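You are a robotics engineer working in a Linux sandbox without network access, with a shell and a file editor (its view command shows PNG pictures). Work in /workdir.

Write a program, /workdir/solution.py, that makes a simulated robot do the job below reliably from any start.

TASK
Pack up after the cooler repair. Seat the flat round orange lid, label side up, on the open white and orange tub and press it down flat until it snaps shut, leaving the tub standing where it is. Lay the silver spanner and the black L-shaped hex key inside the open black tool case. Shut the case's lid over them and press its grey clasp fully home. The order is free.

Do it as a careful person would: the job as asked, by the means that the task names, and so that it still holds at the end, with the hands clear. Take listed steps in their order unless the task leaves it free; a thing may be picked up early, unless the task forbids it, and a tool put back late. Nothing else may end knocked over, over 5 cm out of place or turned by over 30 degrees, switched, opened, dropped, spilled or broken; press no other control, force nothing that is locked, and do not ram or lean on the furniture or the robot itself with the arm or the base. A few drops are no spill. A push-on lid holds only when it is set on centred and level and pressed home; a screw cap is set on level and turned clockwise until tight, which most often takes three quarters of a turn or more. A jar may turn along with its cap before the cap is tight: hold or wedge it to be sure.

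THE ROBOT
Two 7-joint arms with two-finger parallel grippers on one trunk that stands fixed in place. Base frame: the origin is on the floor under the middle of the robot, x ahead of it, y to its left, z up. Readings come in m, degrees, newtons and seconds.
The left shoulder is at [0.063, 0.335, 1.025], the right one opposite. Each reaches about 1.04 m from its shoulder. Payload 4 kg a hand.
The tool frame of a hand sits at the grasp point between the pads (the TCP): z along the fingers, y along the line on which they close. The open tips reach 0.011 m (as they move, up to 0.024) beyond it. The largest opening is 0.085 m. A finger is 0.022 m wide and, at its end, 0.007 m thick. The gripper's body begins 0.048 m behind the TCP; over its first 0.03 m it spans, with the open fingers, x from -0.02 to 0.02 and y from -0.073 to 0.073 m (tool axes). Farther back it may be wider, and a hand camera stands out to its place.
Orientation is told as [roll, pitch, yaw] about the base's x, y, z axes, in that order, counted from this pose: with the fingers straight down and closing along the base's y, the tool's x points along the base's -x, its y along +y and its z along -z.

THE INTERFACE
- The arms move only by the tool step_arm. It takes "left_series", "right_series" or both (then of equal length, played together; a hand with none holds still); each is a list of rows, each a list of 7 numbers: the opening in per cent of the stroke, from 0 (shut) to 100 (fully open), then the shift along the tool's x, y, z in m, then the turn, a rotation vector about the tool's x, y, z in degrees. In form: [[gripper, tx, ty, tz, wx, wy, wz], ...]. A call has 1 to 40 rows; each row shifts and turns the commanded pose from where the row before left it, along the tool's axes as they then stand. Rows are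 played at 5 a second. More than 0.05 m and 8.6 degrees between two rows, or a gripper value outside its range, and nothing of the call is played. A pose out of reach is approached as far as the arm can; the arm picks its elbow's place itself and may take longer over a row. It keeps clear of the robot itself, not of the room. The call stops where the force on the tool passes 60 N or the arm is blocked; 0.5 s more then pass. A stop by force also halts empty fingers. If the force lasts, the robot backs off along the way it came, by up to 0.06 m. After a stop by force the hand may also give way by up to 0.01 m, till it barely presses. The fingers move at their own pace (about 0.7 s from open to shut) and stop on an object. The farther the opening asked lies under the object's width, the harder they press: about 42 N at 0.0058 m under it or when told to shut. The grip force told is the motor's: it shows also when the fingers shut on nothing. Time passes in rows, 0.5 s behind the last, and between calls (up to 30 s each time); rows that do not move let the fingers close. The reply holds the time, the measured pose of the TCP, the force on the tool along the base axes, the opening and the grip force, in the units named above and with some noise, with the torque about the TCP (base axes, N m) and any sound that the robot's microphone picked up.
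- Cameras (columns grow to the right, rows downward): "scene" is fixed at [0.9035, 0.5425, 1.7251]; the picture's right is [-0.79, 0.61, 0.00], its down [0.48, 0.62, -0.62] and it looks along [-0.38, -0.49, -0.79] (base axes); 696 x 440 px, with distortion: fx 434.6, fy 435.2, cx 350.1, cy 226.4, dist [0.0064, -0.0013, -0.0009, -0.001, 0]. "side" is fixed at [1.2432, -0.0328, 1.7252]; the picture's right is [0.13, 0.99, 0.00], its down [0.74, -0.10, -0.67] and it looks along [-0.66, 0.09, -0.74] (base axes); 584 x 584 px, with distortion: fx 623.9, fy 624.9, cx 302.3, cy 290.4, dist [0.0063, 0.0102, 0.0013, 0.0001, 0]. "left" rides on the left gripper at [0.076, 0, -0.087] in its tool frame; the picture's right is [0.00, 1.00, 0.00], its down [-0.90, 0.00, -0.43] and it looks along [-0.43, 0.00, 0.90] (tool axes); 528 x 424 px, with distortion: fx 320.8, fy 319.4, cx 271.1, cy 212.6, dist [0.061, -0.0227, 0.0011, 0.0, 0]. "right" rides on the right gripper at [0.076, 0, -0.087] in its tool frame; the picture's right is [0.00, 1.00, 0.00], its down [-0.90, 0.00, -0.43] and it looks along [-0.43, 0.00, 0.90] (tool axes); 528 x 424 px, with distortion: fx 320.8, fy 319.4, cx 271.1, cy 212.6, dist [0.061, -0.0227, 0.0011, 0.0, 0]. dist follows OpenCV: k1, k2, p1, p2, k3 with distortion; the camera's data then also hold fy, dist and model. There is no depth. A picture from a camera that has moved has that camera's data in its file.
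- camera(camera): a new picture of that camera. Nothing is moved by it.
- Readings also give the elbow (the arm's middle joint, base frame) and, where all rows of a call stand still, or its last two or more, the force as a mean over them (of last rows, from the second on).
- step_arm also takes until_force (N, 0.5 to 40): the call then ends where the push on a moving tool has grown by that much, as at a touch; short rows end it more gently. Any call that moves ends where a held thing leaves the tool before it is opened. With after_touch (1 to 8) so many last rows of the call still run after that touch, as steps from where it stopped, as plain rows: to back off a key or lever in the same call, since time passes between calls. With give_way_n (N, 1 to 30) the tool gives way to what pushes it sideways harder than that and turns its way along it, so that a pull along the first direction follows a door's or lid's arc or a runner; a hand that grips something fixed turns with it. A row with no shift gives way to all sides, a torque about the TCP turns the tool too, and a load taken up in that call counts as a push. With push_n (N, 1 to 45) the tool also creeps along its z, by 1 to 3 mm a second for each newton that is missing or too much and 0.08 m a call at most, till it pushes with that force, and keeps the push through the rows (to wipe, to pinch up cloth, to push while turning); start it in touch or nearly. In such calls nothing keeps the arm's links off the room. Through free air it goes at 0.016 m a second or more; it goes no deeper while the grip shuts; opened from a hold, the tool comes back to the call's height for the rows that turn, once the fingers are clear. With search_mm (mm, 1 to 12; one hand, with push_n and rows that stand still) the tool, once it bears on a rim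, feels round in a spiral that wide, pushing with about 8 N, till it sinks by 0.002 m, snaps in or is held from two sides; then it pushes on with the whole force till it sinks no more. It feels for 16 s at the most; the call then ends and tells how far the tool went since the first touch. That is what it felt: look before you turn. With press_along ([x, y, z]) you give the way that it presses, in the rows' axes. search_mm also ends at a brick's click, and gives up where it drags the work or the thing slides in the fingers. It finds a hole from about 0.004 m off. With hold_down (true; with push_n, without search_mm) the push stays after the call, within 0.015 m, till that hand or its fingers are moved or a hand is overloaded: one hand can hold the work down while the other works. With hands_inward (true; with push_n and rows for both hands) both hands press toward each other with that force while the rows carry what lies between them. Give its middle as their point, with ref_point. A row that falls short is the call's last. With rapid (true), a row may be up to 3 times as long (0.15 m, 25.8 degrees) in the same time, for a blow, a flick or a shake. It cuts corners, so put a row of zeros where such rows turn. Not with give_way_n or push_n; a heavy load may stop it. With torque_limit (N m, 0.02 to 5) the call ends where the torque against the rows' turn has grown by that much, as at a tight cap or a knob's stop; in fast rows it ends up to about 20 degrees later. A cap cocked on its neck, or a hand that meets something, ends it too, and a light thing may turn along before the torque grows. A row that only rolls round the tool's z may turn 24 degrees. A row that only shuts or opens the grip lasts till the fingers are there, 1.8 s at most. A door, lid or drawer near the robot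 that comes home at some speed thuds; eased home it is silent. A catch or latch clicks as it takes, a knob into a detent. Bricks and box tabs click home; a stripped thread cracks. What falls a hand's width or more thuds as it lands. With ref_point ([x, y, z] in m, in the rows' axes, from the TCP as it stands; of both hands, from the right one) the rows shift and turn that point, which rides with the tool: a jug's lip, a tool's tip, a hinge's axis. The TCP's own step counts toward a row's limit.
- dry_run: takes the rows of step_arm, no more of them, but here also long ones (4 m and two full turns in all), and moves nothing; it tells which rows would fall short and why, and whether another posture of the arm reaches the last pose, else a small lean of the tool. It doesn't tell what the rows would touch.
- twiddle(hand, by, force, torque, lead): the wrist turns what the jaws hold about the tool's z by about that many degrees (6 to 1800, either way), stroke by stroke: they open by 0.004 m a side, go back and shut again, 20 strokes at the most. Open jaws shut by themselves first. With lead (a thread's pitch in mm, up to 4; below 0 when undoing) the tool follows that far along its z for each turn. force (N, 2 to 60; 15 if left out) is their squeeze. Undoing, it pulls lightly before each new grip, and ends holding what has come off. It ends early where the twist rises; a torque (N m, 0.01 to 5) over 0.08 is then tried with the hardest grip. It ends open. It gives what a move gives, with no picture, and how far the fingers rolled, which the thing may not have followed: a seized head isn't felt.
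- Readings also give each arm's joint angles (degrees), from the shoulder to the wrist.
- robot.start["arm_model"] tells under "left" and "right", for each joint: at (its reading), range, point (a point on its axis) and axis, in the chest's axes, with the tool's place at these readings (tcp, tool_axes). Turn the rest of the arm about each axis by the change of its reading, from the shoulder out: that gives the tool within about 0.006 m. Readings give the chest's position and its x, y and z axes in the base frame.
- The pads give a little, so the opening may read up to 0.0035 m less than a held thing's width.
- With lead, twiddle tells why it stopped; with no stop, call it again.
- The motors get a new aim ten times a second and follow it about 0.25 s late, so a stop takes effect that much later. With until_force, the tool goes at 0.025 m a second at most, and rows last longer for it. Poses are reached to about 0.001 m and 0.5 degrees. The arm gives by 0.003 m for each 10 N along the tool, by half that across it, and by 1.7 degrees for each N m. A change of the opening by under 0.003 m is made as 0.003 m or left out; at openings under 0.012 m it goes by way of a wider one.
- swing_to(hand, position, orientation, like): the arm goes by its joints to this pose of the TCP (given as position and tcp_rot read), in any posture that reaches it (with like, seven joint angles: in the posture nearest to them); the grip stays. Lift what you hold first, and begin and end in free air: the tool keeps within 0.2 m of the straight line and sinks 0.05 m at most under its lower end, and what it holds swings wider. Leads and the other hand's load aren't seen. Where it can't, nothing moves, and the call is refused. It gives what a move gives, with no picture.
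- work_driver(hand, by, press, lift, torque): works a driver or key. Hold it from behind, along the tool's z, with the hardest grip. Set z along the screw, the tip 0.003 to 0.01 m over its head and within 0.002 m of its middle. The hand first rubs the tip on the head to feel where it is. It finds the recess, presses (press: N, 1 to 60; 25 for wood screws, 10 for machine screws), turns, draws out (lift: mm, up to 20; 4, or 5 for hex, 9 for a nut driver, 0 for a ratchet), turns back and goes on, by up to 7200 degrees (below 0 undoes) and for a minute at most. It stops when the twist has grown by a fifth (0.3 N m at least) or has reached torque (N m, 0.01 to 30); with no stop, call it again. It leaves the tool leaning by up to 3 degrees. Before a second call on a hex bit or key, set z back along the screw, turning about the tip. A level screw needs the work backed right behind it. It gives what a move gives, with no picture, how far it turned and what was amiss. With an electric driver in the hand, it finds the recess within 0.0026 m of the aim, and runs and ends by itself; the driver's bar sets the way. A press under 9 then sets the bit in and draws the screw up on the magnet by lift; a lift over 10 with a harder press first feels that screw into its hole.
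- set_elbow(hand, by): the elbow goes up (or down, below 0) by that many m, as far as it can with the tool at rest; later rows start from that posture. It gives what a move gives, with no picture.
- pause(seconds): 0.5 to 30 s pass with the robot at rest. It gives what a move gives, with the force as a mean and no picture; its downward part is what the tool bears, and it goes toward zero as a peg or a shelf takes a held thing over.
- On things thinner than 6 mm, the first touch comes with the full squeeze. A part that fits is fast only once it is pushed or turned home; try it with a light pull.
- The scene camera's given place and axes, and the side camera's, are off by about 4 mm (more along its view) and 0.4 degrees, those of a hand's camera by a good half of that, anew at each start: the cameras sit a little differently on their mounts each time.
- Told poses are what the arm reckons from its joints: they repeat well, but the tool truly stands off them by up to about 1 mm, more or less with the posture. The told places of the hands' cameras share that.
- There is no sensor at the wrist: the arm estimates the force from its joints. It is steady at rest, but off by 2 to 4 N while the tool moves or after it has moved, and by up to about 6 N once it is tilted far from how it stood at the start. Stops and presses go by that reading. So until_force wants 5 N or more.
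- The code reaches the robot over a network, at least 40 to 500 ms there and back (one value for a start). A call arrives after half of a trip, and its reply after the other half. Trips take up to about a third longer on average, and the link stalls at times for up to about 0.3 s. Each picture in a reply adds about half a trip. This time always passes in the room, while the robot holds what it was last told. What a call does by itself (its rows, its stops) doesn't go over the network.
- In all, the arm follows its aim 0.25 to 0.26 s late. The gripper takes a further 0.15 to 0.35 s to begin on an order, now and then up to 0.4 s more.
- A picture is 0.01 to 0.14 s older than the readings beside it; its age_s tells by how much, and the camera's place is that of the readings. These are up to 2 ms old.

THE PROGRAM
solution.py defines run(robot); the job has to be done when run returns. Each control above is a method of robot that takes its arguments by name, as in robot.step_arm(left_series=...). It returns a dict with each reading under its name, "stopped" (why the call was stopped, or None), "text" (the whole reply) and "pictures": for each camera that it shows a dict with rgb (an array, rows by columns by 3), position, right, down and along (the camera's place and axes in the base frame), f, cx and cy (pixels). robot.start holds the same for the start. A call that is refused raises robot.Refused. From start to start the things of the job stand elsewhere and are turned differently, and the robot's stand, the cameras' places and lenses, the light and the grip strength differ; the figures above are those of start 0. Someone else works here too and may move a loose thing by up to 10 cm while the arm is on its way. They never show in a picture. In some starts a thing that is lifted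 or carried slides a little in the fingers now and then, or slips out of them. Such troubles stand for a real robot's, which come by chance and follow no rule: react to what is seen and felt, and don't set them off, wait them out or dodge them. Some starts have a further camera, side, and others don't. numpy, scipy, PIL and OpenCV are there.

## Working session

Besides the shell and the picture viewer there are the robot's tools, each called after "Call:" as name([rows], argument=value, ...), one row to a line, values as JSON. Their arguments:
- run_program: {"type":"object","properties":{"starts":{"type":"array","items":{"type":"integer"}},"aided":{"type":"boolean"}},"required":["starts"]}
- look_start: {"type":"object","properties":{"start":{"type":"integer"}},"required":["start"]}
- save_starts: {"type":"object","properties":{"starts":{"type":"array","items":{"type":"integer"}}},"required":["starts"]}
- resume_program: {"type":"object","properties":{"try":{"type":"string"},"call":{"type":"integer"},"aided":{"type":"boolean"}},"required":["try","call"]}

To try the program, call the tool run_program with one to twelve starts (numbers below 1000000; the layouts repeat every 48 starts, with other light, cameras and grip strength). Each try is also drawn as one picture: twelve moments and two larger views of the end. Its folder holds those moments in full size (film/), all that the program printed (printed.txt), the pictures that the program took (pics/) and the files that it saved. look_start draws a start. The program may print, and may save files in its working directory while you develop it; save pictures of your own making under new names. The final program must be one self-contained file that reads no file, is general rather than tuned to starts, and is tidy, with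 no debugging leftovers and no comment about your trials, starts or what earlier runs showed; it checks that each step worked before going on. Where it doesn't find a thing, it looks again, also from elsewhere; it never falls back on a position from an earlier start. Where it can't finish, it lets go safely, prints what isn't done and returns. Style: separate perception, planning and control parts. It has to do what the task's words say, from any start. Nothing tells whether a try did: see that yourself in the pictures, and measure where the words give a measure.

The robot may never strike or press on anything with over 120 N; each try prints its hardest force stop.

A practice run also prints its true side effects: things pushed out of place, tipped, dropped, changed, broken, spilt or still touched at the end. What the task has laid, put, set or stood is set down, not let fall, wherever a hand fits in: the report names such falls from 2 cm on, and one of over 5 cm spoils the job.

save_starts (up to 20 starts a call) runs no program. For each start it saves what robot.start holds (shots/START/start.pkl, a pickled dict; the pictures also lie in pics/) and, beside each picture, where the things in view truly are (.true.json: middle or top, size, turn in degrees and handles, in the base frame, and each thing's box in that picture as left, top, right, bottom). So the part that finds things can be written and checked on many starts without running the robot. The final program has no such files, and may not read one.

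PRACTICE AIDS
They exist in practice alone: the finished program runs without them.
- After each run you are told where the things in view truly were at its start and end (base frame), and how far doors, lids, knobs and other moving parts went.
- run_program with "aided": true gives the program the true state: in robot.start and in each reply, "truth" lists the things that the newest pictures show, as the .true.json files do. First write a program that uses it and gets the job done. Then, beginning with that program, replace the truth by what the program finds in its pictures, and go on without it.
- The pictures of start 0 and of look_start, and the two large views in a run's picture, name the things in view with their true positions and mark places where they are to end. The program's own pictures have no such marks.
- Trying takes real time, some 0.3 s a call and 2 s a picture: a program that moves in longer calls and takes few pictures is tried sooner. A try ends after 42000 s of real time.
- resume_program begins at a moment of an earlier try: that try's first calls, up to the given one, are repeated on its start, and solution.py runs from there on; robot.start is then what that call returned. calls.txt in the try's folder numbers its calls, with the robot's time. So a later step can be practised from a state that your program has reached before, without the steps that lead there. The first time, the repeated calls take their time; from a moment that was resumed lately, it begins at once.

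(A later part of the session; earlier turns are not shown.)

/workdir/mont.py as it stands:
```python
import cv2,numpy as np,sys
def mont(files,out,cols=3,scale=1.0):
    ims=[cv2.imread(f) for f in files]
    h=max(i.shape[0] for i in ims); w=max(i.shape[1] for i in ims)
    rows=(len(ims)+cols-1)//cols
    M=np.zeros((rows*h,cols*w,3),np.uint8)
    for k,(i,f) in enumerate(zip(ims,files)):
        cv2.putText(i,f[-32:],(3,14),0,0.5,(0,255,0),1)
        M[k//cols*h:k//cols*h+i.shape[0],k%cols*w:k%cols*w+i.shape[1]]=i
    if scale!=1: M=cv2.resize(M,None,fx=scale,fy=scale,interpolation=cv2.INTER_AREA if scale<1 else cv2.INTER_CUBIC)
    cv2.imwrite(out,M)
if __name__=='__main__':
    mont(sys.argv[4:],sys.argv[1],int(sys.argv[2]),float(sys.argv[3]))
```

```bash
cd /workdir && sed -n 1,98p src/p2_perception.py; sed -n 468,661p src/p2_perception.py
```

```text
# ================================================================ perception

class View:
    """One picture with its camera, and the colour measures that the finders work on.

    The measures are relative to the bench's wood in the same picture, which takes out
    the exposure. Pixels that the robot itself covers are NaN.
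    """
    THIN = 3    # masks and silhouettes are worked out on every third pixel

    def __init__(self, picture, robot_balls=np.zeros((0, 4)), shift=np.zeros(3), scene=None):
        axes = np.column_stack([picture["right"], picture["down"], picture["along"]])
        self.axes = Rotation.from_matrix(axes).as_matrix()
        self.eye = picture["position"] + self.axes @ shift
        self.K = np.array([[picture["f"], 0, picture["cx"]],
                           [0, picture.get("fy", picture["f"]), picture["cy"]], [0, 0, 1.0]])
        self.dist = np.array(picture.get("dist", [0] * 5), float)
        rgb = cv2.GaussianBlur(np.asarray(picture["rgb"], np.float32), (0, 0), 0.7)
        self.shape = rgb.shape[:2]
        rows, columns = np.mgrid[:self.shape[0]:self.THIN, :self.shape[1]:self.THIN]
        self.rays = self.rays_through(np.stack([columns, rows], -1))
        rgb[self.full_size(self.covered_by(robot_balls))] = np.nan
        r, g, b = np.moveaxis(rgb, -1, 0)
        wood = (r - b > 0.3 * r + 8) & (r < 2.1 * g)
        if scene and scene.bench:   # the floor and the cooler are brownish too
            bare = wood & self.full_size(self.bare_bench(scene))
            wood = bare if bare.mean() > 0.01 else wood
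        tint = (r - b) / (r + b + 10)
        wood_warm, wood_tint, wood_red = 80.0, 0.5, 150.0
        if wood.mean() > 0.01:
            wood_warm, wood_tint, wood_red = (np.percentile(image[wood], 60) for image in (r - b, tint, r))
        self.warm = (r - b) / wood_warm     # near 0 on black, grey and white, glare or not
        self.tint = tint / wood_tint        # likewise, but near 1 on the wood even in deep shadow
        self.bright = r / wood_red
        self.pale = b / wood_red
        self.crimson = (r - 2 * g) / wood_red

    def rays_through(self, pixels):
        flat = cv2.undistortPoints(pixels.reshape(-1, 1, 2).astype(float), self.K, self.dist)[:, 0]
        rays = np.column_stack([flat, np.ones(len(flat))]) @ self.axes.T
        return (rays / np.linalg.norm(rays, axis=1, keepdims=True)).reshape(*pixels.shape[:-1], 3)

    def covered_by(self, balls):
        to = balls[:, :3] - self.eye
        far = np.linalg.norm(to, axis=1)
        radius = balls[:, 3] + 0.004
        seen = (to @ self.axes[:, 2] > radius) & (far > 1.5 * radius)
        to, far, radius = to[seen], far[seen], radius[seen]
        return (self.rays @ to.T > np.sqrt(far ** 2 - radius ** 2)).any(-1)

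    def thinned(self, image):
        return image[::self.THIN, ::self.THIN]

    def full_size(self, mask):
        return np.kron(mask, np.ones((self.THIN, self.THIN), bool))[:self.shape[0], :self.shape[1]]

    def pixels(self, points):
        local = (points - self.eye) @ self.axes
        depth = np.maximum(local[..., 2], 0.01)
        x, y = local[..., 0] / depth, local[..., 1] / depth
        r2 = np.minimum(x * x + y * y, 2.0)
        k1, k2, p1, p2, k3 = self.dist
        gain = 1 + r2 * (k1 + r2 * (k2 + r2 * k3))
        u = x * gain + 2 * p1 * x * y + p2 * (r2 + 2 * x * x)
        v = y * gain + p1 * (r2 + 2 * y * y) + 2 * p2 * x * y
        return np.stack([self.K[0, 0] * u + self.K[0, 2], self.K[1, 1] * v + self.K[1, 2]], -1)

    def sample(self, image, points):
        """The image's values where these points show."""
        uv = self.pixels(points)
        return ndimage.map_coordinates(image, [uv[..., 1], uv[..., 0]], order=1, cval=np.nan)

    def pixel_size(self, point):
        return np.linalg.norm(point - self.eye) / self.K[0, 0]

    def ground(self, height=0.0):
        """Where the thinned pixels' rays meet the level at this height over the bench."""
        far = (BENCH + height - self.eye[2]) / np.minimum(self.rays[..., 2], -0.05)
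        return self.eye + far[..., None] * self.rays

    def silhouette(self, blocks, grow=0.0):
        """The thinned pixels that these blocks cover."""
        mask = np.zeros(self.rays.shape[:2], np.uint8)
        for block in blocks:
            uv = np.clip(self.pixels(block.corners(grow)) / self.THIN, -2000, 2000)
            cv2.fillConvexPoly(mask, cv2.convexHull(np.round(uv * 8).astype(np.int32)), 1, shift=3)
        return mask.view(bool)

    def bare_bench(self, scene):
        """The thinned pixels that show the bench near the robot, and nothing that is known to stand on it."""
        ground = self.ground()
        return scene.bench.holds(ground) & (np.abs(ground[..., :2]).max(-1) < 1.2) & ~self.silhouette(scene.standing())

    def without(self, image, blocks, grow=0.004):
        """The image with these blocks blanked out."""
        return np.where(self.full_size(self.silhouette(blocks, grow)), np.nan, image)


    return blocks


# ---------------------------------------------------------------- tools

def tool_probes(kind):
    """Triples of points (on the tool, and off it on two sides) in its own axes, with their weights."""
    triples, weights = [], []
    for a, b, width in kind.bars:
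        a, b = np.array([*a, 0]), np.array([*b, 0])
        across = (width / 2 + 0.0045) * np.cross(UP, unit(b - a))
        if kind is SPANNER:
            a, b = 0.72 * a, 0.72 * b
        spots = np.linspace(a, b, int(np.linalg.norm(b - a) / 0.007) + 2)
        triples += [(p, p + across, p - across) for p in spots]
        weights += [np.sqrt(np.linalg.norm(b - a)) / len(spots)] * len(spots)
    for place, yaw in kind.ends:
        end, out = np.array([*place, 0]), heading(yaw)
        depths = (0.019, 0.023) if kind is SPANNER else (0.003, 0.008)
        for inside, outside in zip(depths, (0.004, 0.012)):
            triples.append((end - inside * out, end + outside * out, end + outside * out))
            weights.append(0.035)
    return np.array(triples), np.array(weights) / sum(weights)


def contrast_on_bench(view, kind, scene):
    """An image of the open bench in which this kind of tool is darker than the wood."""
    warm = np.log(np.maximum(view.warm, 0) + 0.3)
    image = warm - 0.7 * np.log(view.pale + 0.1) if kind is SPANNER else warm + np.log(view.bright + 0.1)
    return np.where(view.full_size(scene.bench.holds(view.ground())), view.without(image, scene.standing()), np.nan)


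def contrast_in_case(view, kind, scene):
    """The same for the floor of the case."""
    light = np.log(view.bright + 0.05)
    if kind is HEX_KEY:     # a sheen may run along its middle
        sheen = int(0.004 / view.pixel_size(scene.case.origin)) + 1
        light = np.minimum(light, ndimage.grey_opening(np.nan_to_num(light), size=sheen))
    image = view.without(light * (-1.0 if kind is SPANNER else 2.0), scene.case.lids())
    image[~view.full_size(view.silhouette([scene.case.floor()]))] = np.nan
    if kind is HEX_KEY and np.isfinite(image).any():    # or the floor beside the spanner would pass for dark
        image = np.minimum(image, np.nanmedian(image) + 0.15)
    return image


def contrast_across_wall(view, kind, scene):
    """The same for both. Silver shows against the walls too."""
    if kind is SPANNER:
        return view.without(-1.3 * np.log(view.pale + 0.1), scene.standing(but=("case",)) + scene.case.lids())
    return np.fmax(contrast_on_bench(view, kind, scene), contrast_in_case(view, kind, scene))


CONTRASTS = {ON_BENCH: contrast_on_bench, IN_CASE: contrast_in_case, ACROSS_WALL: contrast_across_wall}


def has_tool_colour(view, kind, points):
    """Whether a bar on the wood is silver, or black, as this kind of tool is; points are its probes."""
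    def ratio(image):
        values = view.sample(image, points) + 0.03
        ratios = values[:, 0] / np.maximum(values[:, 1:].mean(1), 0.01)
        return np.nanmedian(ratios) if np.isfinite(ratios).any() else np.nan

    if kind is SPANNER:
        return ratio(view.pale) > 1.3 and ratio(view.tint) < 0.58
    return ratio(view.pale) < 1.35 and ratio(view.bright) < 0.8


def credit(scene, kind, level, points, yaw):
    """How far a line at this yaw through each point may be trusted: shadows run along walls and along tools."""
    if kind is SPANNER or level == ON_BENCH:
        return 1.0
    case, shaft = scene.case, points[..., None, :] + kind.spine[:13:3, :1] * heading(yaw)
    if level == IN_CASE:
        doubtful = case.is_over_wall(shaft, 0.015).all(-1)
    else:
        doubtful = ~(case.is_over_wall(shaft, 0.008).any(-1) & case.crosses_wall(points, yaw))
    for tool in scene.stowed.values():
        if abs(wrapped(yaw - tool.yaw, 180)) < 15:
            doubtful |= np.abs((points - tool.origin) @ tool.axes[:, 1]) < 0.02
    return np.where(doubtful, 0.6 * (level == IN_CASE), 1.0)


def centred_spanner(view, image, spanner):
    """The spanner on the bench, moved until its heads too meet those in the image."""
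    x, y = np.meshgrid(np.linspace(-0.114, 0.114, 153), np.linspace(-0.018, 0.018, 25))
    points, shape = np.stack([x, y, np.full_like(x, SPANNER.thickness / 2)], -1), on_spanner(x, y)

    def likeness(pose):
        values = view.sample(image, Placed(*pose).at(points))
        on, off = (values[part & np.isfinite(values)] for part in (shape, ~shape))
        if min(len(on), len(off)) < 100:
            return 0.0
        return (off.mean() - on.mean()) * np.sqrt(len(on) * len(off)) / (len(on) + len(off)) / np.nanstd(values)

    fits = []
    for yaw in (spanner.yaw, spanner.yaw + 180):
        starts = [(*spanner.at(shift, 0, 0)[:2], yaw + spin)
                  for shift in np.arange(-0.04, 0.041, 0.005) for spin in (-4, 0, 4)]
        fits.append(climb(likeness, max(starts, key=likeness), (0.002, 0.002, 2), 2))
    return Tool(SPANNER, *max(fits, key=lambda fit: fit[1])[0])


class ToolSearch:
    """The search for one kind of tool, at one of the three levels, in one picture."""
    CELL = 0.002

    def __init__(self, view, kind, scene, level):
        self.view, self.kind, self.scene, self.level = view, kind, scene, level
        self.image, self.height = CONTRASTS[level](view, kind, scene), level + kind.thickness / 2
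        self.clear = 0.5 if level == ACROSS_WALL else 0.25      # the contrast that counts as clear
        self.triples, weights = tool_probes(kind)
        if level == ACROSS_WALL:    # the key's short leg may hang down out of sight
            weights = weights * np.where(self.triples[:, 0, 1] > 0, 0.2, 1)
        self.weights = weights / weights.sum()

    def quality(self, values, full):
        return agreement(np.minimum(values[..., 1], values[..., 2]) - values[..., 0], full) @ self.weights

    def likely_cells(self, grid, top):
        """The cells of a map from above on which the tool's middle may lie: those in narrow dark lines."""
        filled = np.nan_to_num(top, nan=np.nanmedian(top))
        groove = ndimage.grey_closing(filled, size=11) - filled
        groove[np.isnan(top) | (filled > ndimage.minimum_filter(filled, 3) + 0.1)] = 0
        if self.level == ACROSS_WALL:   # its middle may be over the wall, where nothing shows
            groove = ndimage.maximum_filter(groove, 3) + self.scene.case.is_over_wall(grid, 0.008)
            groove[~self.scene.case.is_over_wall(grid, 0.07)] = 0
        most = 6000 if self.level == ACROSS_WALL else 1500
        return np.argwhere(groove > max(0.15, np.partition(groove.ravel(), -most)[-most]))

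    def rough_fits(self, around):
        """The likeliest ways for the tool to lie, as (side, pose); side -1 is its mirror image."""
        grid = work_area(self.height, self.CELL, around)
        top = self.view.sample(self.image, grid)
        cells = [] if np.isnan(top).all() else self.likely_cells(grid, top)
        if not len(cells):
            return []
        places, fits = grid[tuple(cells.T)], []
        sides, period = ((1,), 180) if self.kind is SPANNER else ((1, -1), 360)
        for side, yaw in itertools.product(sides, range(0, period, 4)):
            offsets = np.round((self.triples * (1, side, 0)) @ yawed(yaw).T / self.CELL).astype(int)
            rows = np.clip(cells[:, 0, None, None] + offsets[..., 0], 0, top.shape[0] - 1)
            columns = np.clip(cells[:, 1, None, None] + offsets[..., 1], 0, top.shape[1] - 1)
            trust = credit(self.scene, self.kind, self.level, places, yaw)
            scores = trust * self.quality(top[rows, columns], self.clear)
            fits.append((scores.max(), side, (*places[scores.argmax(), :2], yaw)))
        return [fit[1:] for fit in sorted(fits, reverse=True)[:4]]

    def fine_fit(self, side, start):
        """The tool, moved from this start until it fits best, and its quality."""
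        view, kind, level = self.view, self.kind, self.level

        def probes(p):
            return on_bench(p[0], p[1], self.height) + (self.triples * (1, side, 0)) @ yawed(p[2]).T

        pose, _ = climb(lambda p: self.quality(view.sample(self.image, probes(p)), 1.0), start, (0.002, 0.002, 2))
        if level == ON_BENCH and not has_tool_colour(view, kind, probes(pose)):
            return None, 0.0
        place, values = on_bench(*pose[:2]), view.sample(self.image, probes(pose))
        under = self.scene.case.level_at(place) if level == ACROSS_WALL else level
        trust = credit(self.scene, kind, level, place, pose[2])
        if level == IN_CASE:    # what lies against a wall does not show
            trust = trust / max(np.isfinite(values).all(1) @ self.weights, 0.62)
        return Tool(kind, *pose, side < 0, under), trust * self.quality(values, self.clear)

    def sighting(self, around):
        """The best place for the tool, and its quality."""
        fits = [(None, 0.0), *itertools.starmap(self.fine_fit, self.rough_fits(around))]
        tool, quality = max(fits, key=lambda fit: fit[1])
        if tool and self.kind is SPANNER and self.level == ON_BENCH:
            tool = centred_spanner(self.view, self.image, tool)
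        return tool, quality


def find_tool(views, kind, scene, around=None, level=ON_BENCH):
    """The tool, where most of it is in sight."""
    sightings = [ToolSearch(view, kind, scene, level).sighting(around) for view in views]
    return best_sighting(sightings, 0.46 if level == ACROSS_WALL else 0.7)


def find_tool_again(view, tool, scene):
    """The tool near where it was last seen; the spanner's ends are told apart as they were then."""
    found = find_tool([view], tool.kind, scene, tool.origin, ACROSS_WALL if scene.may_lean(tool) else tool.level)
    if found and tool.kind is SPANNER and abs(wrapped(found.yaw - tool.yaw)) > 90:
        return found.put(found.origin, 180)
    return found


def find_stray_tool(view, kind, scene, around):
    """The tool near a place, or in the case, or leaning on the case's wall."""
    case = scene.case
    flat = find_tool([view], kind, scene, around) or find_tool([view], kind, scene, case.origin, IN_CASE)
    if flat and not case.bears(flat):
        return flat
    return find_tool([view], kind, scene, around if flat is None else flat.origin, ACROSS_WALL) or flat
```

```bash
cd /workdir && cat src/p1_things.py
```

```text
# ================================================================ the things' shapes

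BENCH = 0.880               # height of the bench top
LID_RADIUS = 0.059
LID_HEIGHT = 0.0095
LID_SKIRT = 0.007           # how deep the lid is hollow from below
LABEL_RADIUS = 0.0415
TUB_RADIUS = 0.055
TUB_HEIGHT = 0.089
LID_ON_TUB = 0.094          # height of the lid's top while it lies loose on the tub


def on_bench(x, y, height=0.0):
    return np.array([x, y, BENCH + height])


def upright_cylinder(foot, radius, height, margin=0.005):
    return Block(foot + UP * height / 2, (0, 0, height / 2), radius=radius, margin=margin)


def tub_block(rim):
    return upright_cylinder(on_bench(*rim[:2]), TUB_RADIUS, TUB_HEIGHT)


def lid_block(top):
    return upright_cylinder(top - UP * LID_HEIGHT, LID_RADIUS, LID_HEIGHT, margin=0.002)


class Placed:
    """Something that stands on the bench, with its own level axes."""

    def __init__(self, x, y, yaw):
        self.origin, self.yaw, self.axes = on_bench(x, y), yaw, yawed(yaw)

    def at(self, *local):
        return self.origin + np.array(local, float).squeeze() @ self.axes.T

    def box(self, low, high, **more):
        return Block.spanning(self.origin, self.axes, low, high, **more)

    def moved_from(self, before):
        """How far it has moved, with a turn counted at a tenth of a metre from its middle."""
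        return level_gap(self.origin, before.origin) + 0.1 * np.radians(abs(wrapped(self.yaw - before.yaw)))


class Bench(Placed):
    """The bench, from its front left corner; its x leads inward from the front edge."""

    def depth(self, points):
        return (points - self.origin) @ self.axes[:, 0]

    def holds(self, points):
        local = (points - self.origin) @ self.axes
        return (local[..., 0] > 0) & (local[..., 1] < 0)

    def blocks(self):
        return {"bench": self.box((0, -2.2, -0.3), (1.2, 0, 0), margin=0.002),
                "chair": self.box((0.15, 0.02, -0.5), (1.2, 0.6, 0.12), margin=0.01)}


class Cooler(Placed):
    HALF = np.array([0.162, 0.275])
    RED_HEIGHT, HEIGHT = 0.19, 0.315

    def red_part(self):
        return self.box((*-self.HALF, 0), (*self.HALF, self.RED_HEIGHT))

    def blocks(self):
        wide, long = self.HALF
        return {"cooler": self.box((-wide, -long, 0), (wide, long, self.HEIGHT), margin=0.018),
                "cooler handles": self.box((-0.085, -long - 0.035, 0), (0.085, long + 0.035, 0.1), margin=0.01),
                "cooler latch": self.box((-wide - 0.025, -0.06, 0), (wide + 0.025, 0.06, 0.08), margin=0.01)}


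class Case(Placed):
    """The tool case, from the middle of its floor; its x leads from the hinge to the clasp."""
    HALF = np.array([0.098, 0.129])
    INNER = np.array([0.09, 0.12])
    FLOOR, WALL, TOP = 0.004, 0.026, 0.035
    HINGE = np.array([-0.101, 0.0, 0.028])
    CLASP = np.array([0.1035, 0.0, 0.012])
    FLAP_LENGTH, FLAP_WIDTH = 0.030, 0.028
    LID_LENGTH = 0.2
    STAYS_OPEN = (90, 105)      # the lid stands by itself between these angles
    LIDS = ("case lid", "case lid laid back")   # names of the blocks for those two places of the lid

    def __init__(self, x, y, yaw, opening, opening_in_doubt=False):
        super().__init__(x, y, yaw)
        self.opening, self.opening_in_doubt = opening, opening_in_doubt

    def put(self, x, y, yaw):
        return Case(x, y, yaw, self.opening, self.opening_in_doubt)

    def lid_axes(self, opening):
        c, s = cos(opening), sin(opening)
        return self.axes @ np.array([[c, 0, -s], [0, 1, 0], [s, 0, c]])

    def tray(self):
        return self.box((*-self.HALF, 0), (*self.HALF, self.WALL), margin=0.002)

    def lid(self, opening=None):
        axes = self.lid_axes(self.opening if opening is None else opening)
        return Block.spanning(self.at(self.HINGE), axes, (0.002, -self.HALF[1], -0.002),
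                              (self.LID_LENGTH, self.HALF[1], 0.007), margin=0.004)

    def lids(self):
        """The lid, in all the places where it may be."""
        return [self.lid(opening) for opening in (self.STAYS_OPEN if self.opening_in_doubt else [self.opening])]

    def shell(self):
        return [self.tray(), self.lid()]

    def outlined(self):
        """The blocks whose edges show against the bench, each with the spacing of the points to look at."""
        body = self.box((*-self.HALF, 0.004), (*self.HALF, (self.WALL if self.opening else self.TOP) - 0.001))
        flap = self.box((self.HALF[0], -self.FLAP_WIDTH / 2, 0.012), (0.133, self.FLAP_WIDTH / 2, 0.019))
        return [(body, 0.014), (flap, 0.004)]

    def floor(self):
        return self.box((*-self.INNER, self.FLOOR), (*self.INNER, self.FLOOR))

    def flap(self):
        """The clasp, as it sticks out when it is open."""
        half = self.FLAP_WIDTH / 2
        return self.box((self.HALF[0], -half, 0.006), (self.CLASP[0] + self.FLAP_LENGTH, half, 0.016), margin=0.002)

    def handle(self):
        return self.box((-0.055, -self.HALF[1] - 0.037, 0), (0.055, -self.HALF[1], 0.02), margin=0.002)

    def blocks(self):
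        lids = dict(zip(self.LIDS, self.lids()))
        return {"case": self.tray(), "case handle": self.handle(), "clasp": self.flap(), **lids}

    def room_inside(self, points):
        """How far these points lie inside the walls, at the least."""
        return (self.INNER - np.abs((points - self.origin) @ self.axes)[..., :2]).min((-1, -2))

    def is_over_wall(self, points, slack=0.0):
        local = np.abs((points - self.origin) @ self.axes)[..., :2]
        return (local < self.HALF + slack).all(-1) & (local > self.INNER - slack).any(-1)

    def bears(self, tool):
        """Whether a wall may be under some part of the tool."""
        return self.is_over_wall(tool.outline(), 0.002).any()

    def crosses_wall(self, points, yaw):
        """Whether a bar at this yaw would cross the wall that is nearest to each point, not run along it."""
        nearest = np.abs(np.abs((points - self.origin) @ self.axes)[..., :2] - self.HALF).argmin(-1)
        return np.abs(heading(yaw) @ self.axes)[nearest] > sin(25)

    def level_at(self, point):
        """The height of what is under the point: the case's floor, or the bench."""
        return self.FLOOR if self.room_inside(point[None]) > -0.004 else 0.0

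    def walls(self):
        (x, y), (far_x, far_y) = self.INNER, self.HALF
        spans = (((x, -far_y), (far_x, far_y)), ((-far_x, -far_y), (-x, far_y)),
                 ((-far_x, y), (far_x, far_y)), ((-far_x, -far_y), (far_x, -y)))
        return [self.box((*low, 0), (*high, self.WALL)) for low, high in spans]


ON_BENCH, IN_CASE, ACROSS_WALL = 0.0, Case.FLOOR, 0.017    # the levels at which a tool's middle may lie


class Tool(Placed):
    """A flat tool, from the place where it is best gripped; its x runs along the shaft."""

    def __init__(self, kind, x, y, yaw, mirrored=False, level=ON_BENCH):
        super().__init__(x, y, yaw)
        self.kind, self.mirrored = kind, mirrored
        self.level = level      # of what it lies on, or its lower end

    def outline(self):
        """Points along the tool's middle line."""
        return self.at(self.kind.spine * (1, -1 if self.mirrored else 1, 0))

    def block(self):
        spine = self.kind.spine * (1, -1 if self.mirrored else 1, 0)
        rim = (self.kind.grip_width / 2, self.kind.grip_width, 0)
        return self.box(spine.min(0) - rim, spine.max(0) + rim + (self.level + self.kind.thickness) * UP)

    def near_ends(self):
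        """Points on its top, a finger's half width short of each end."""
        points = np.array([(*place, 0) - 0.013 * heading(yaw) for place, yaw in self.kind.ends])
        return self.at(points * (1, -1 if self.mirrored else 1, 0)) + (self.level + self.kind.thickness) * UP

    def put(self, origin, spin):
        return Tool(self.kind, *origin[:2], self.yaw + spin, self.mirrored, self.level)

    def riding(self, before, after):
        """Where it lies once the thing that it lies in has moved."""
        return self.put(after.at((self.origin - before.origin) @ before.axes), after.yaw - before.yaw)


class ToolKind:
    """A tool's shape: straight bars (from, to, width), and free ends (place, direction)."""

    def __init__(self, name, bars, ends, grip_width, thickness):
        self.name, self.grip_width, self.thickness = name, grip_width, thickness
        self.bars, self.ends = bars, ends
        self.spine = np.vstack([np.linspace((*a, 0), (*b, 0), 13) for a, b, _ in bars])


SPANNER = ToolKind("spanner", [((-0.072, 0), (0.072, 0), 0.012)],
                   [((-0.074, 0), 180), ((0.074, 0), 0)], grip_width=0.011, thickness=0.007)
HEX_KEY = ToolKind("hex key", [((-0.054, 0), (0.036, 0), 0.005), ((0.038, 0.006), (0.038, 0.031), 0.005)],
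                   [((-0.055, 0), 180), ((0.038, 0.033), 90)], grip_width=0.005, thickness=0.005)
TOOLS = (SPANNER, HEX_KEY)


def on_spanner(x, y):
    """Which of these points lie on a spanner whose jaw points along x."""
    ring, jaw = np.hypot(x + 0.0645, y), np.hypot(x - 0.062, y)
    shank = (np.abs(y) < 0.0052 + 0.015 * x) & (np.abs(x) < 0.057)
    return shank | ((ring > 0.005) & (ring < 0.0095)) | ((jaw < 0.013) & ((x < 0.061) | (np.abs(y) > 0.0055)))


class Scene:
    """What is known of the bench and the things on it. Of lid and tub: the middle of the top.

    tools holds those that lie on the bench, stowed those that lie in the case, by their kind.
    """

    def __init__(self):
        self.bench = self.cooler = self.case = self.tub = self.lid = None
        self.tools, self.stowed, self.clutter = {}, {}, []
        self.seen_close = {}        # tools that a close look has shown elsewhere than they were thought to be
        self.last_known = {}        # for each kind of tool, the place where it was last seen or held
        self.swept = []             # tools, as they lay when a finger went along the top of the case's wall
        self.case_in_sight = self.clasp_is_stiff = self.lid_upturned = False
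        self.case_home = None       # where the case is to be left
        self.case_handled = False   # whether the robot has touched it since it was last seen

    def lid_is_on_tub(self):
        return self.lid is not None and self.lid[2] > BENCH + TUB_HEIGHT

    def may_lean(self, tool):
        """Whether the tool may lean on the case's wall; one that a sweep has left alone does not."""
        return self.case.bears(tool) and all(level_gap(tool.origin, old.origin) > 0.008 for old in self.swept)

    def move_case(self, case):
        if self.case is None:
            self.case_home = case.origin
        elif not self.case_handled and level_gap(case.origin, self.case.origin) > 0.02:
            self.case_home = self.case_home + case.origin - self.case.origin    # someone else wants it there
        self.stowed = {kind: tool.riding(self.case, case) for kind, tool in self.stowed.items()}
        self.case, self.case_handled = case, False

    def blocks(self):
        blocks = {f"clutter {i}": block for i, block in enumerate(self.clutter)}
        for thing in (self.bench, self.cooler, self.case):
            blocks.update(thing.blocks() if thing else {})
        if self.tub is not None:
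            blocks["tub"] = tub_block(self.tub)
        if self.lid is not None:
            blocks["lid"] = lid_block(self.lid)
        return blocks

    def standing(self, but=()):
        """The things on the bench, which hide it from a camera."""
        return [block for name, block in self.blocks().items()
                if not name.startswith(("bench", "chair", "clutter", *but))]
```

```bash
cd /workdir && cd runs/065_start237 && ls pics/*.png | xargs -n1 basename | tr '\n' ' ' | cut -c1-2500; echo; sed -n 60,135p calls.txt | cut -c1-110
```

```text
000_left.png 000_right.png 000_scene.png 000_side.png 006_left.png 007_right.png 011_left.png 016_scene.png 017_side.png 022_right.png 031_scene.png 032_side.png 036_scene.png 037_side.png 044_scene.png 045_side.png 046_right.png 050_left.png 051_right.png 052_scene.png 053_side.png 058_right.png 067_scene.png 068_side.png 076_left.png 077_right.png 078_scene.png 079_side.png 084_right.png 092_scene.png 093_side.png 101_left.png 102_right.png 103_scene.png 104_side.png 109_right.png 117_scene.png 118_side.png 126_left.png 127_right.png 128_scene.png 129_side.png 133_left.png 137_left.png 139_right.png 143_left.png 147_left.png 151_left.png 156_left.png 163_right.png 167_right.png 171_scene.png 172_side.png 173_scene.png 174_side.png 178_right.png 182_left.png 183_right.png 187_left.png 192_left.png 196_left.png 200_left.png 208_right.png 214_right.png 218_scene.png 219_side.png 220_scene.png 221_side.png 225_left.png 229_left.png 230_right.png 235_left.png 240_left.png 245_left.png 249_left.png 256_right.png 260_right.png 265_scene.png 266_side.png 267_scene.png 268_side.png 272_right.png 276_left.png 277_right.png 281_left.png 285_left.png 289_left.png 294_left.png 301_right.png 306_right.png 311_scene.png 312_side.png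 313_scene.png 314_side.png 318_left.png 322_left.png 323_right.png 327_left.png 331_left.png 335_left.png 340_left.png 348_right.png 353_right.png 357_scene.png 358_side.png 359_scene.png 360_side.png 364_left.png 368_left.png 369_right.png 373_left.png 381_left.png 401_left.png 403_left.png 407_left.png 415_left.png 428_left.png 455_left.png 456_right.png 457_scene.png 458_side.png 462_left.png 466_left.png 467_right.png 471_left.png 475_left.png 480_left.png 485_left.png 494_right.png 498_right.png 502_scene.png 503_side.png 504_scene.png 505_side.png 510_right.png 515_left.png 516_right.png 520_left.png 524_left.png 528_left.png 532_left.png 539_right.png 543_right.png 549_scene.png 550_side.png 551_scene.png 552_side.png 557_left.png 580_left.png 581_right.png 582_scene.png 583_side.png 587_right.png 603_left.png 604_right.png 605_scene.png 606_side.png 610_right.png 614_left.png 615_right.png 616_scene.png 617_side.png 621_right.png 640_left.png 641_right.png 642_scene.png 643_side.png 648_right.png 652_left.png 653_right.png 657_left.png 661_left.png 665_left.png 669_left.png 676_right.png 680_right.png 684_scene.png 685_side.png 686_scene.png 687_side.png 691_right.png 695_left.png 696_right.png 697_scene.png 698_side.png 702_right.p

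60 129.2 s dry_run
61 131.1 s step_arm
62 134.2 s step_arm
63 134.3 s camera
64 134.6 s camera
65 137.5 s camera
66 137.8 s camera
67 156.0 s dry_run
68 156.2 s dry_run
69 159.0 s step_arm
70 159.2 s camera
71 161.4 s step_arm
72 163.2 s step_arm
73 165.3 s step_arm
74 166.4 s step_arm
75 168.4 s step_arm
76 170.5 s step_arm
77 170.7 s camera
78 171.0 s camera
79 172.9 s dry_run
80 176.4 s step_arm
81 176.6 s dry_run
82 176.8 s dry_run
83 178.7 s step_arm
84 181.3 s step_arm
85 181.5 s camera
86 181.8 s camera
87 185.0 s camera
88 185.4 s camera
89 200.9 s dry_run
90 201.1 s dry_run
91 205.1 s step_arm
92 205.3 s camera
93 207.9 s step_arm
94 209.7 s step_arm
95 211.8 s step_arm
96 212.9 s step_arm
97 215.3 s step_arm
98 217.4 s step_arm
99 217.5 s camera
100 217.8 s camera
101 220.7 s dry_run
102 224.5 s step_arm
103 224.7 s dry_run
104 224.9 s dry_run
105 226.9 s step_arm
106 229.8 s step_arm
107 230.2 s camera
108 230.4 s camera
109 233.6 s camera
110 233.9 s camera
111 234.4 s dry_run
112 234.6 s dry_run
113 238.6 s step_arm
114 238.7 s camera
115 239.1 s dry_run
116 239.2 s dry_run
117 243.3 s step_arm
118 246.5 s camera
119 246.8 s camera
120 247.2 s dry_run
121 247.4 s dry_run
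122 251.1 s step_arm
123 251.2 s camera
124 251.6 s dry_run
125 251.8 s dry_run
126 253.8 s step_arm
127 253.9 s camera
128 254.3 s dry_run
129 254.4 s dry_run
130 257.9 s step_arm
131 258.0 s camera
132 258.4 s dry_run
133 258.6 s dry_run
134 262.0 s step_arm
135 262.1 s camera
```

```bash
cd /workdir && P=runs/065_start237/pics && python3 mont.py tmp/m.png 4 0.75 $P/058_right.png $P/084_right.png $P/109_right.png $P/127_right.png $P/163_right.png $P/178_right.png $P/225_left.png $P/272_right.png $P/318_left.png $P/364_left.png $P/587_right.png $P/610_right.png
```

```text
(no output)
```

View /workdir/tmp/m.png

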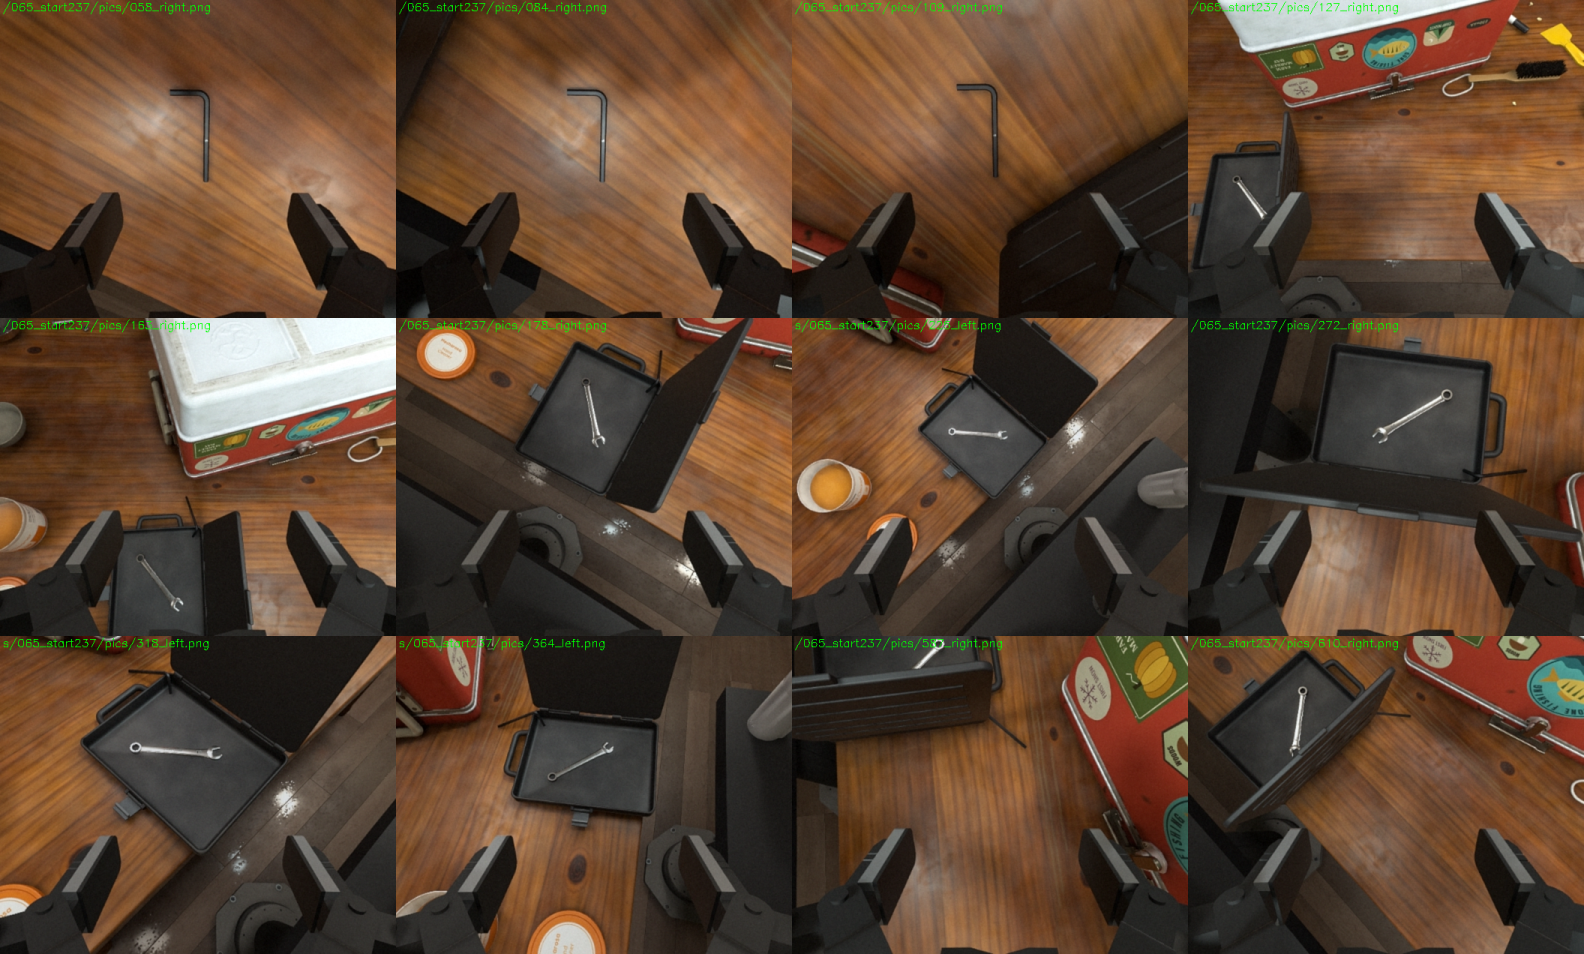

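```bash
cd /workdir && cat > dev/t_z.py <<'EOF'
import cv2, numpy as np
P='runs/065_start237/pics/'
items=[('178_right',(350,70)),('225_left',(225,80)),('272_right',(400,205)),('318_left',(205,55)),('364_left',(165,110)),('557_left',None),('587_right',(270,115)),('610_right',(280,100))]
out=[]
for n,c in items:
    im=cv2.imread(P+n+'.png')
    if c is None:
        out.append(cv2.resize(im,(390,390))); continue
    im=cv2.copyMakeBorder(im,65,65,65,65,cv2.BORDER_CONSTANT)
    x,y=c
    crop=im[y:y+130,x:x+130]
    crop=(255*(crop/255.)**0.6).astype(np.uint8)
    crop=cv2.resize(crop,(390,390),interpolation=cv2.INTER_CUBIC)
    cv2.putText(crop,n,(3,14),0,0.5,(0,255,0))
    out.append(crop)
cv2.imwrite('tmp/m.png',np.vstack([np.hstack(out[:4]),np.hstack(out[4:])]))
EOF
python3 dev/t_z.py; sed -n 415,636p src/p3_planning.py
```

```text
OVER_LID = 0.265


def tool_opening(kind):
    return kind.grip_width + 0.019


def tool_grip_pose(tool, lean, side, off_middle):
    R = tool_axes(leaning(lean, tool.yaw), side * tool.axes[:, 0])
    return tip_on(tool.at(off_middle, 0, tool.level), R, tool.kind.grip_width)


def lifted_tool(tool, grip):
    return shifted(grip, (CARRY_HEIGHT - tool.level) * UP)


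def tool_grip_options(tool, scene):
    """A flat tool is held by the whole ends of upright fingers, or by their corners: not in between.

    At the case, it is held off its middle if that keeps the fingers clear of the walls and of what lies inside.
    """
    case, opening = scene.case, tool_opening(tool.kind)
    at_case = case.tray().distance(tool.origin) < 0.03
    in_the_way = case.walls() + [other.block() for other in scene.stowed.values()]
    (start, _), (end, _), _ = tool.kind.bars[0]
    places = [x for x in (0, -0.014, 0.014, -0.028, 0.028, -0.042, 0.042)
              if start + 0.01 < x < end - 0.007 and case.level_at(tool.at(x, 0, 0)) == tool.level] if at_case else [0]
    for off_middle, lean, side in itertools.product(places, (0, -22, 22, -28, 28, -35, 35), (1, -1)):
        grip = tool_grip_pose(tool, lean, side, off_middle)
        fingers = carried(hand_balls(opening)[:FINGER_BALLS], [grip])[0]
        room = min((block.distance(fingers[:, :3]) - fingers[:, 3]).min() for block in in_the_way)
        for hand in HANDS if room > 0.002 else ():
            yield Option(abs(lean) / 40 + 15 * abs(off_middle) + 80 * max(0.008 - room, 0), hand,
                         [backed_off(grip, 0.11), grip, lifted_tool(tool, grip)], opening,
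                         ("bench", "case") if at_case else ("bench",), lean=lean, side=side, off_middle=off_middle)


def tool_load(tool, grip):
    """Balls for the held tool, in the hand's axes."""
    centres = (tool.outline() + UP * (tool.level + 0.003) - grip.p) @ grip.R
    return np.column_stack([centres, np.full(len(centres), 0.011)])


def carrying_ways(case, a, b):
    """Corner points of ways between two poses: straight, or else round an end of the case's lid, or over it."""
    def rises(R):
        """Straight up, or back along the fingers."""
        return [(OVER_LID - CARRY_HEIGHT) * way / way[2] for way in (UP, R[:, 2])]

    yield [a.p, b.p]
    if case.lid().distance(np.linspace(a.p, b.p, 12)).min() < 0.15:
        hinge, height = Case.HINGE[0], a.p[2] - BENCH
        faces = [np.sign((pose.p - case.origin) @ case.axes[:, 0] - hinge) for pose in (a, b)]
        for side, gap in itertools.product((1, -1), (0.06, 0.09, 0.125)):
            corners = [case.at(hinge + 0.6 * gap * face, side * (Case.HALF[1] + gap), height) for face in faces]
            yield [a.p, *corners, b.p]
        starts = [a.p] + [case.at(hinge - 0.12, y, height) for y in (-0.06, 0.06)]
        for start, up, down in itertools.product(starts, rises(a.R), rises(b.R)):
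            yield [a.p, start, start + up, b.p + down, b.p]


def fall_risk(bench, corners):
    """What a slip on this way would cost: a thing that falls far may bounce off the bench."""
    points = np.linspace(corners[:-1], corners[1:], 8)
    heights = points[..., 2] - BENCH
    near_edge = np.clip(1 - bench.depth(points) / (0.04 + 0.5 * heights), 0, 1.5)
    return (0.5 + 5 * heights + 30 * near_edge ** 2).mean(0) @ np.linalg.norm(np.diff(corners, axis=0), axis=1)


def turning_along(corners, R, angle):
    """Poses at these points that turn evenly about the vertical, from R on by the angle."""
    lengths = np.cumsum(np.linalg.norm(np.diff(corners, axis=0, prepend=corners[:1]), axis=1) + 1e-6)
    return [Pose(p, yawed(angle * length / lengths[-1]) @ R) for p, length in zip(corners, lengths)]


def tool_place_options(planner, scene, hand, tool, grip, places, level, costs_of):
    """Ways to carry the lifted tool to one of the places, whose level is given, and to lay it flat there."""
    arm, other_arm = planner.arms[hand], planner.other_arm(hand)
    now = arm.forward(planner.postures[hand])[0]
    lifted = shifted(now, (lifted_tool(tool, grip).p[2] - now.p[2]) * UP)
    drawn_in = shifted(lifted, 0.07 * heading(yaw_of(arm.shoulder - now.p)))
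    holding = dict(opening=tool_opening(tool.kind), touches=("bench", "case", "case handle", "clasp"),
                   load=tool_load(tool, grip), begun=True)
    for spin in range(0, 360, 15):
        R = yawed(spin) @ grip.R
        angle = wrapped(yaw_of(R[:, 1]) - yaw_of(now.R[:, 1]))
        poses = [Pose(p, R) for p in places + yawed(spin) @ (grip.p - tool.origin) + (level - tool.level) * UP]
        stretch = arm.stretch(poses)
        outlines = places[:, None] + (tool.outline() - tool.origin) @ yawed(spin).T
        costs = costs_of(outlines, tool.yaw + spin) + 15 * np.maximum(stretch - 0.68, 0) + abs(angle) / 400
        likely = [i for i in np.argsort(costs) if np.isfinite(costs[i]) and stretch[i] < planner.LONGEST - 0.01][:60]
        if not likely:
            continue
        rooms = planner.hand_gaps(Option(0, hand, [], **holding), [poses[i] for i in likely], other_arm).min(0)
        for _, i in sorted(zip(costs[likely] + planner.crowding(rooms), likely))[:min(2, sum(rooms > 0))]:
            over = shifted(poses[i], (CARRY_HEIGHT - level) * UP)
            for start in (lifted, drawn_in):
                for corners in carrying_ways(scene.case, start, over):
                    way = [now, *turning_along(np.array(corners), yawed(-angle) @ R, angle)]
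                    yield Option(costs[i] + fall_risk(scene.bench, np.array([now.p, *corners])), hand,
                                 [*way, poses[i], over, backed_off(over, 0.08)], laid=tool.put(places[i], spin),
                                 **holding)


def room_between(outlines, tools):
    """How far each outline is from the nearest of these tools."""
    taken = np.vstack([tool.outline() for tool in tools] + [np.zeros(3)])
    return np.linalg.norm(outlines[:, :, None] - taken, axis=-1).min((1, 2))


def room_on_bench(outlines, scene, kind):
    """How far each outline of this kind of tool is from the bench's edge and from all that is on the bench."""
    rooms = [block.distance(outlines).min(1) for block in scene.standing() + scene.clutter]
    others = [other for other in scene.tools.values() if other.kind is not kind]
    return np.min([*rooms, room_between(outlines, others), scene.bench.depth(outlines).min(1)], axis=0)


def stowing_options(planner, scene, hand, tool, grip):
    """Places on the case's floor, clear of its walls and of the tool that lies there."""
    case, stowed = scene.case, scene.stowed.values()
    spots = np.array(list(itertools.product(np.linspace(-0.06, 0.06, 9), np.linspace(-0.09, 0.09, 13), [0])))
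    places = case.at(spots)

    def costs_of(outlines, _):
        to_walls, to_tools = case.room_inside(outlines), room_between(outlines, stowed)
        costs = (30 * np.maximum(0.04 - to_walls, 0) + 20 * np.maximum(0.055 - to_tools, 0) + 2 * (to_tools < 0.032)
                 + 6 * np.maximum(0.02 - spots[:, 0], 0) + 4 * np.maximum(0.16 - scene.bench.depth(places), 0)
                 + (0 if stowed else 4 * np.maximum(0.045 - np.abs(spots[:, 1]), 0)))
        return np.where(to_walls < 0.018, np.inf, costs)

    return tool_place_options(planner, scene, hand, tool, grip, places, Case.FLOOR, costs_of)


def relay_options(planner, scene, hand, tool, grip):
    """Free places on the bench from which the hand nearer to the case can take the tool."""
    shoulder = min((arm.shoulder for arm in planner.arms.values()), key=lambda p: level_gap(p, scene.case.origin))
    places = work_area(0.0, 0.03).reshape(-1, 3)
    places = places[np.linalg.norm((places - shoulder)[:, :2], axis=1) < 0.66]
    away = (places - shoulder)[:, :2]

    def costs_of(outlines, yaw):
        room = room_on_bench(outlines, scene, tool.kind)
        costs = (20 * np.maximum(0.06 - room, 0) + 5 * np.maximum(np.linalg.norm(away, axis=1) - 0.52, 0)
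                 + np.abs(wrapped(yaw - yaw_of(away.T), 180)) / 90)
        return np.where(room < 0.03, np.inf, costs)

    return tool_place_options(planner, scene, hand, tool, grip, places, 0.0, costs_of)


def plan_tool_transfer(planner, scene, tool, placing):
    """A grip on the tool with which it can also be laid down in one of placing's ways."""
    def places(option, planner):
        return placing(planner, scene, option.hand, tool, option.poses[1])

    def reaches_places(option):
        return planner.within_reach(option) and next(places(option, planner), None) is not None

    found = []
    for grip in itertools.islice(planner.plans(filter(reaches_places, tool_grip_options(tool, scene))), 16):
        if found and (grip.cost + 0.9 > min(found)[0] or len(found) > 3 and min(found)[0] < 4):
            break
        later = planner.supposing(grip.hand, grip.postures[-1])
        place = later.best(places(grip, later))
        if place:
            found.append((grip.cost + place.cost, len(found), grip))
    return min(found)[2] if found else None


RAKE_OPENING = 0.04


def raking_options(planner, scene, tool):
    """The open finger tips come down behind the tool and draw it sideways toward the arm."""
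    for hand, far, lean in itertools.product(HANDS, (0.09, 0.06, 0.035), (20, 30, 40, 48)):
        outward = tool.axes[:, 1] * np.sign(tool.axes[:, 1] @ (tool.origin - planner.arms[hand].shoulder))
        if room_on_bench(tool.outline()[None] - far * outward, scene, tool.kind) > 0.025:
            R = tool_axes(leaning(lean, yaw_of(outward)), outward)
            behind = tool.kind.grip_width / 2 + 0.012
            down, drawn = (tip_on(tool.origin + x * outward + 0.001 * UP, R, RAKE_OPENING) for x in (behind, -far))
            above = shifted(down, 0.02 * UP)
            off = shifted(drawn, 0.012 * outward + 0.015 * UP)
            yield Option(lean / 50 + 15 * (0.09 - far), hand,
                         [backed_off(above, 0.1), above, down, drawn, off, backed_off(off, 0.1)],
                         RAKE_OPENING, ("bench",))


def sweeping_options(planner, scene, tool):
    """A finger tip passes just over the case's wall, and pushes the tool's upper end sideways."""
    case, outline = scene.case, tool.outline()
    if not scene.may_lean(tool):
        return
    borne = max(outline[case.is_over_wall(outline, 0.002)], key=lambda point: level_gap(point, tool.origin))
    borne = on_bench(*(0.9 * borne + 0.1 * tool.origin)[:2], Case.WALL + 0.0025)
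    inward = tool.axes[:, 1] * np.sign(tool.axes[:, 1] @ (case.origin - borne))
    for extra, way in ((0, inward), (1, -inward)):
        for option in stroke_options(planner, [borne - 0.03 * way, borne + 0.05 * way], ("case",)):
            option.cost += extra
            yield option


def freeing_options(planner, scene, tool):
    """A finger tip bears on the tool near one end, and draws it to where it has room and is in reach."""
    def room(outlines):
        return room_on_bench(outlines, scene, tool.kind)

    shifts = np.vstack([far * heading(np.arange(0, 360, 20)) for far in np.arange(0.03, 0.18, 0.02)])
    start, *rooms = (room(tool.outline() + part * shifts[:, None]) for part in (0, 0.33, 0.66, 1))
    reach = np.min([np.linalg.norm((tool.origin + shifts - arm.shoulder)[:, :2], axis=1)
                    for arm in planner.arms.values()], axis=0)
    costs = 40 * np.maximum(0.045 - rooms[-1], 0) + 4 * np.linalg.norm(shifts, axis=1) + 10 * np.maximum(reach - 0.6, 0)
    costs[(rooms[-1] < 0.012) | (np.min(rooms, axis=0) < np.minimum(start, 0.015) - 0.002)] = np.inf
    for point, i in itertools.product(tool.near_ends(), np.argsort(costs)[:min(5, np.isfinite(costs).sum())]):
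        for option in stroke_options(planner, [point, point + shifts[i]], ("bench",)):
            option.cost += costs[i] + 30 * max(0.04 - room(point[None, None])[0], 0)
            yield option


# ---------------------------------------------------------------- ways to shut the case

STRADDLE_OPENING = 0.046
```

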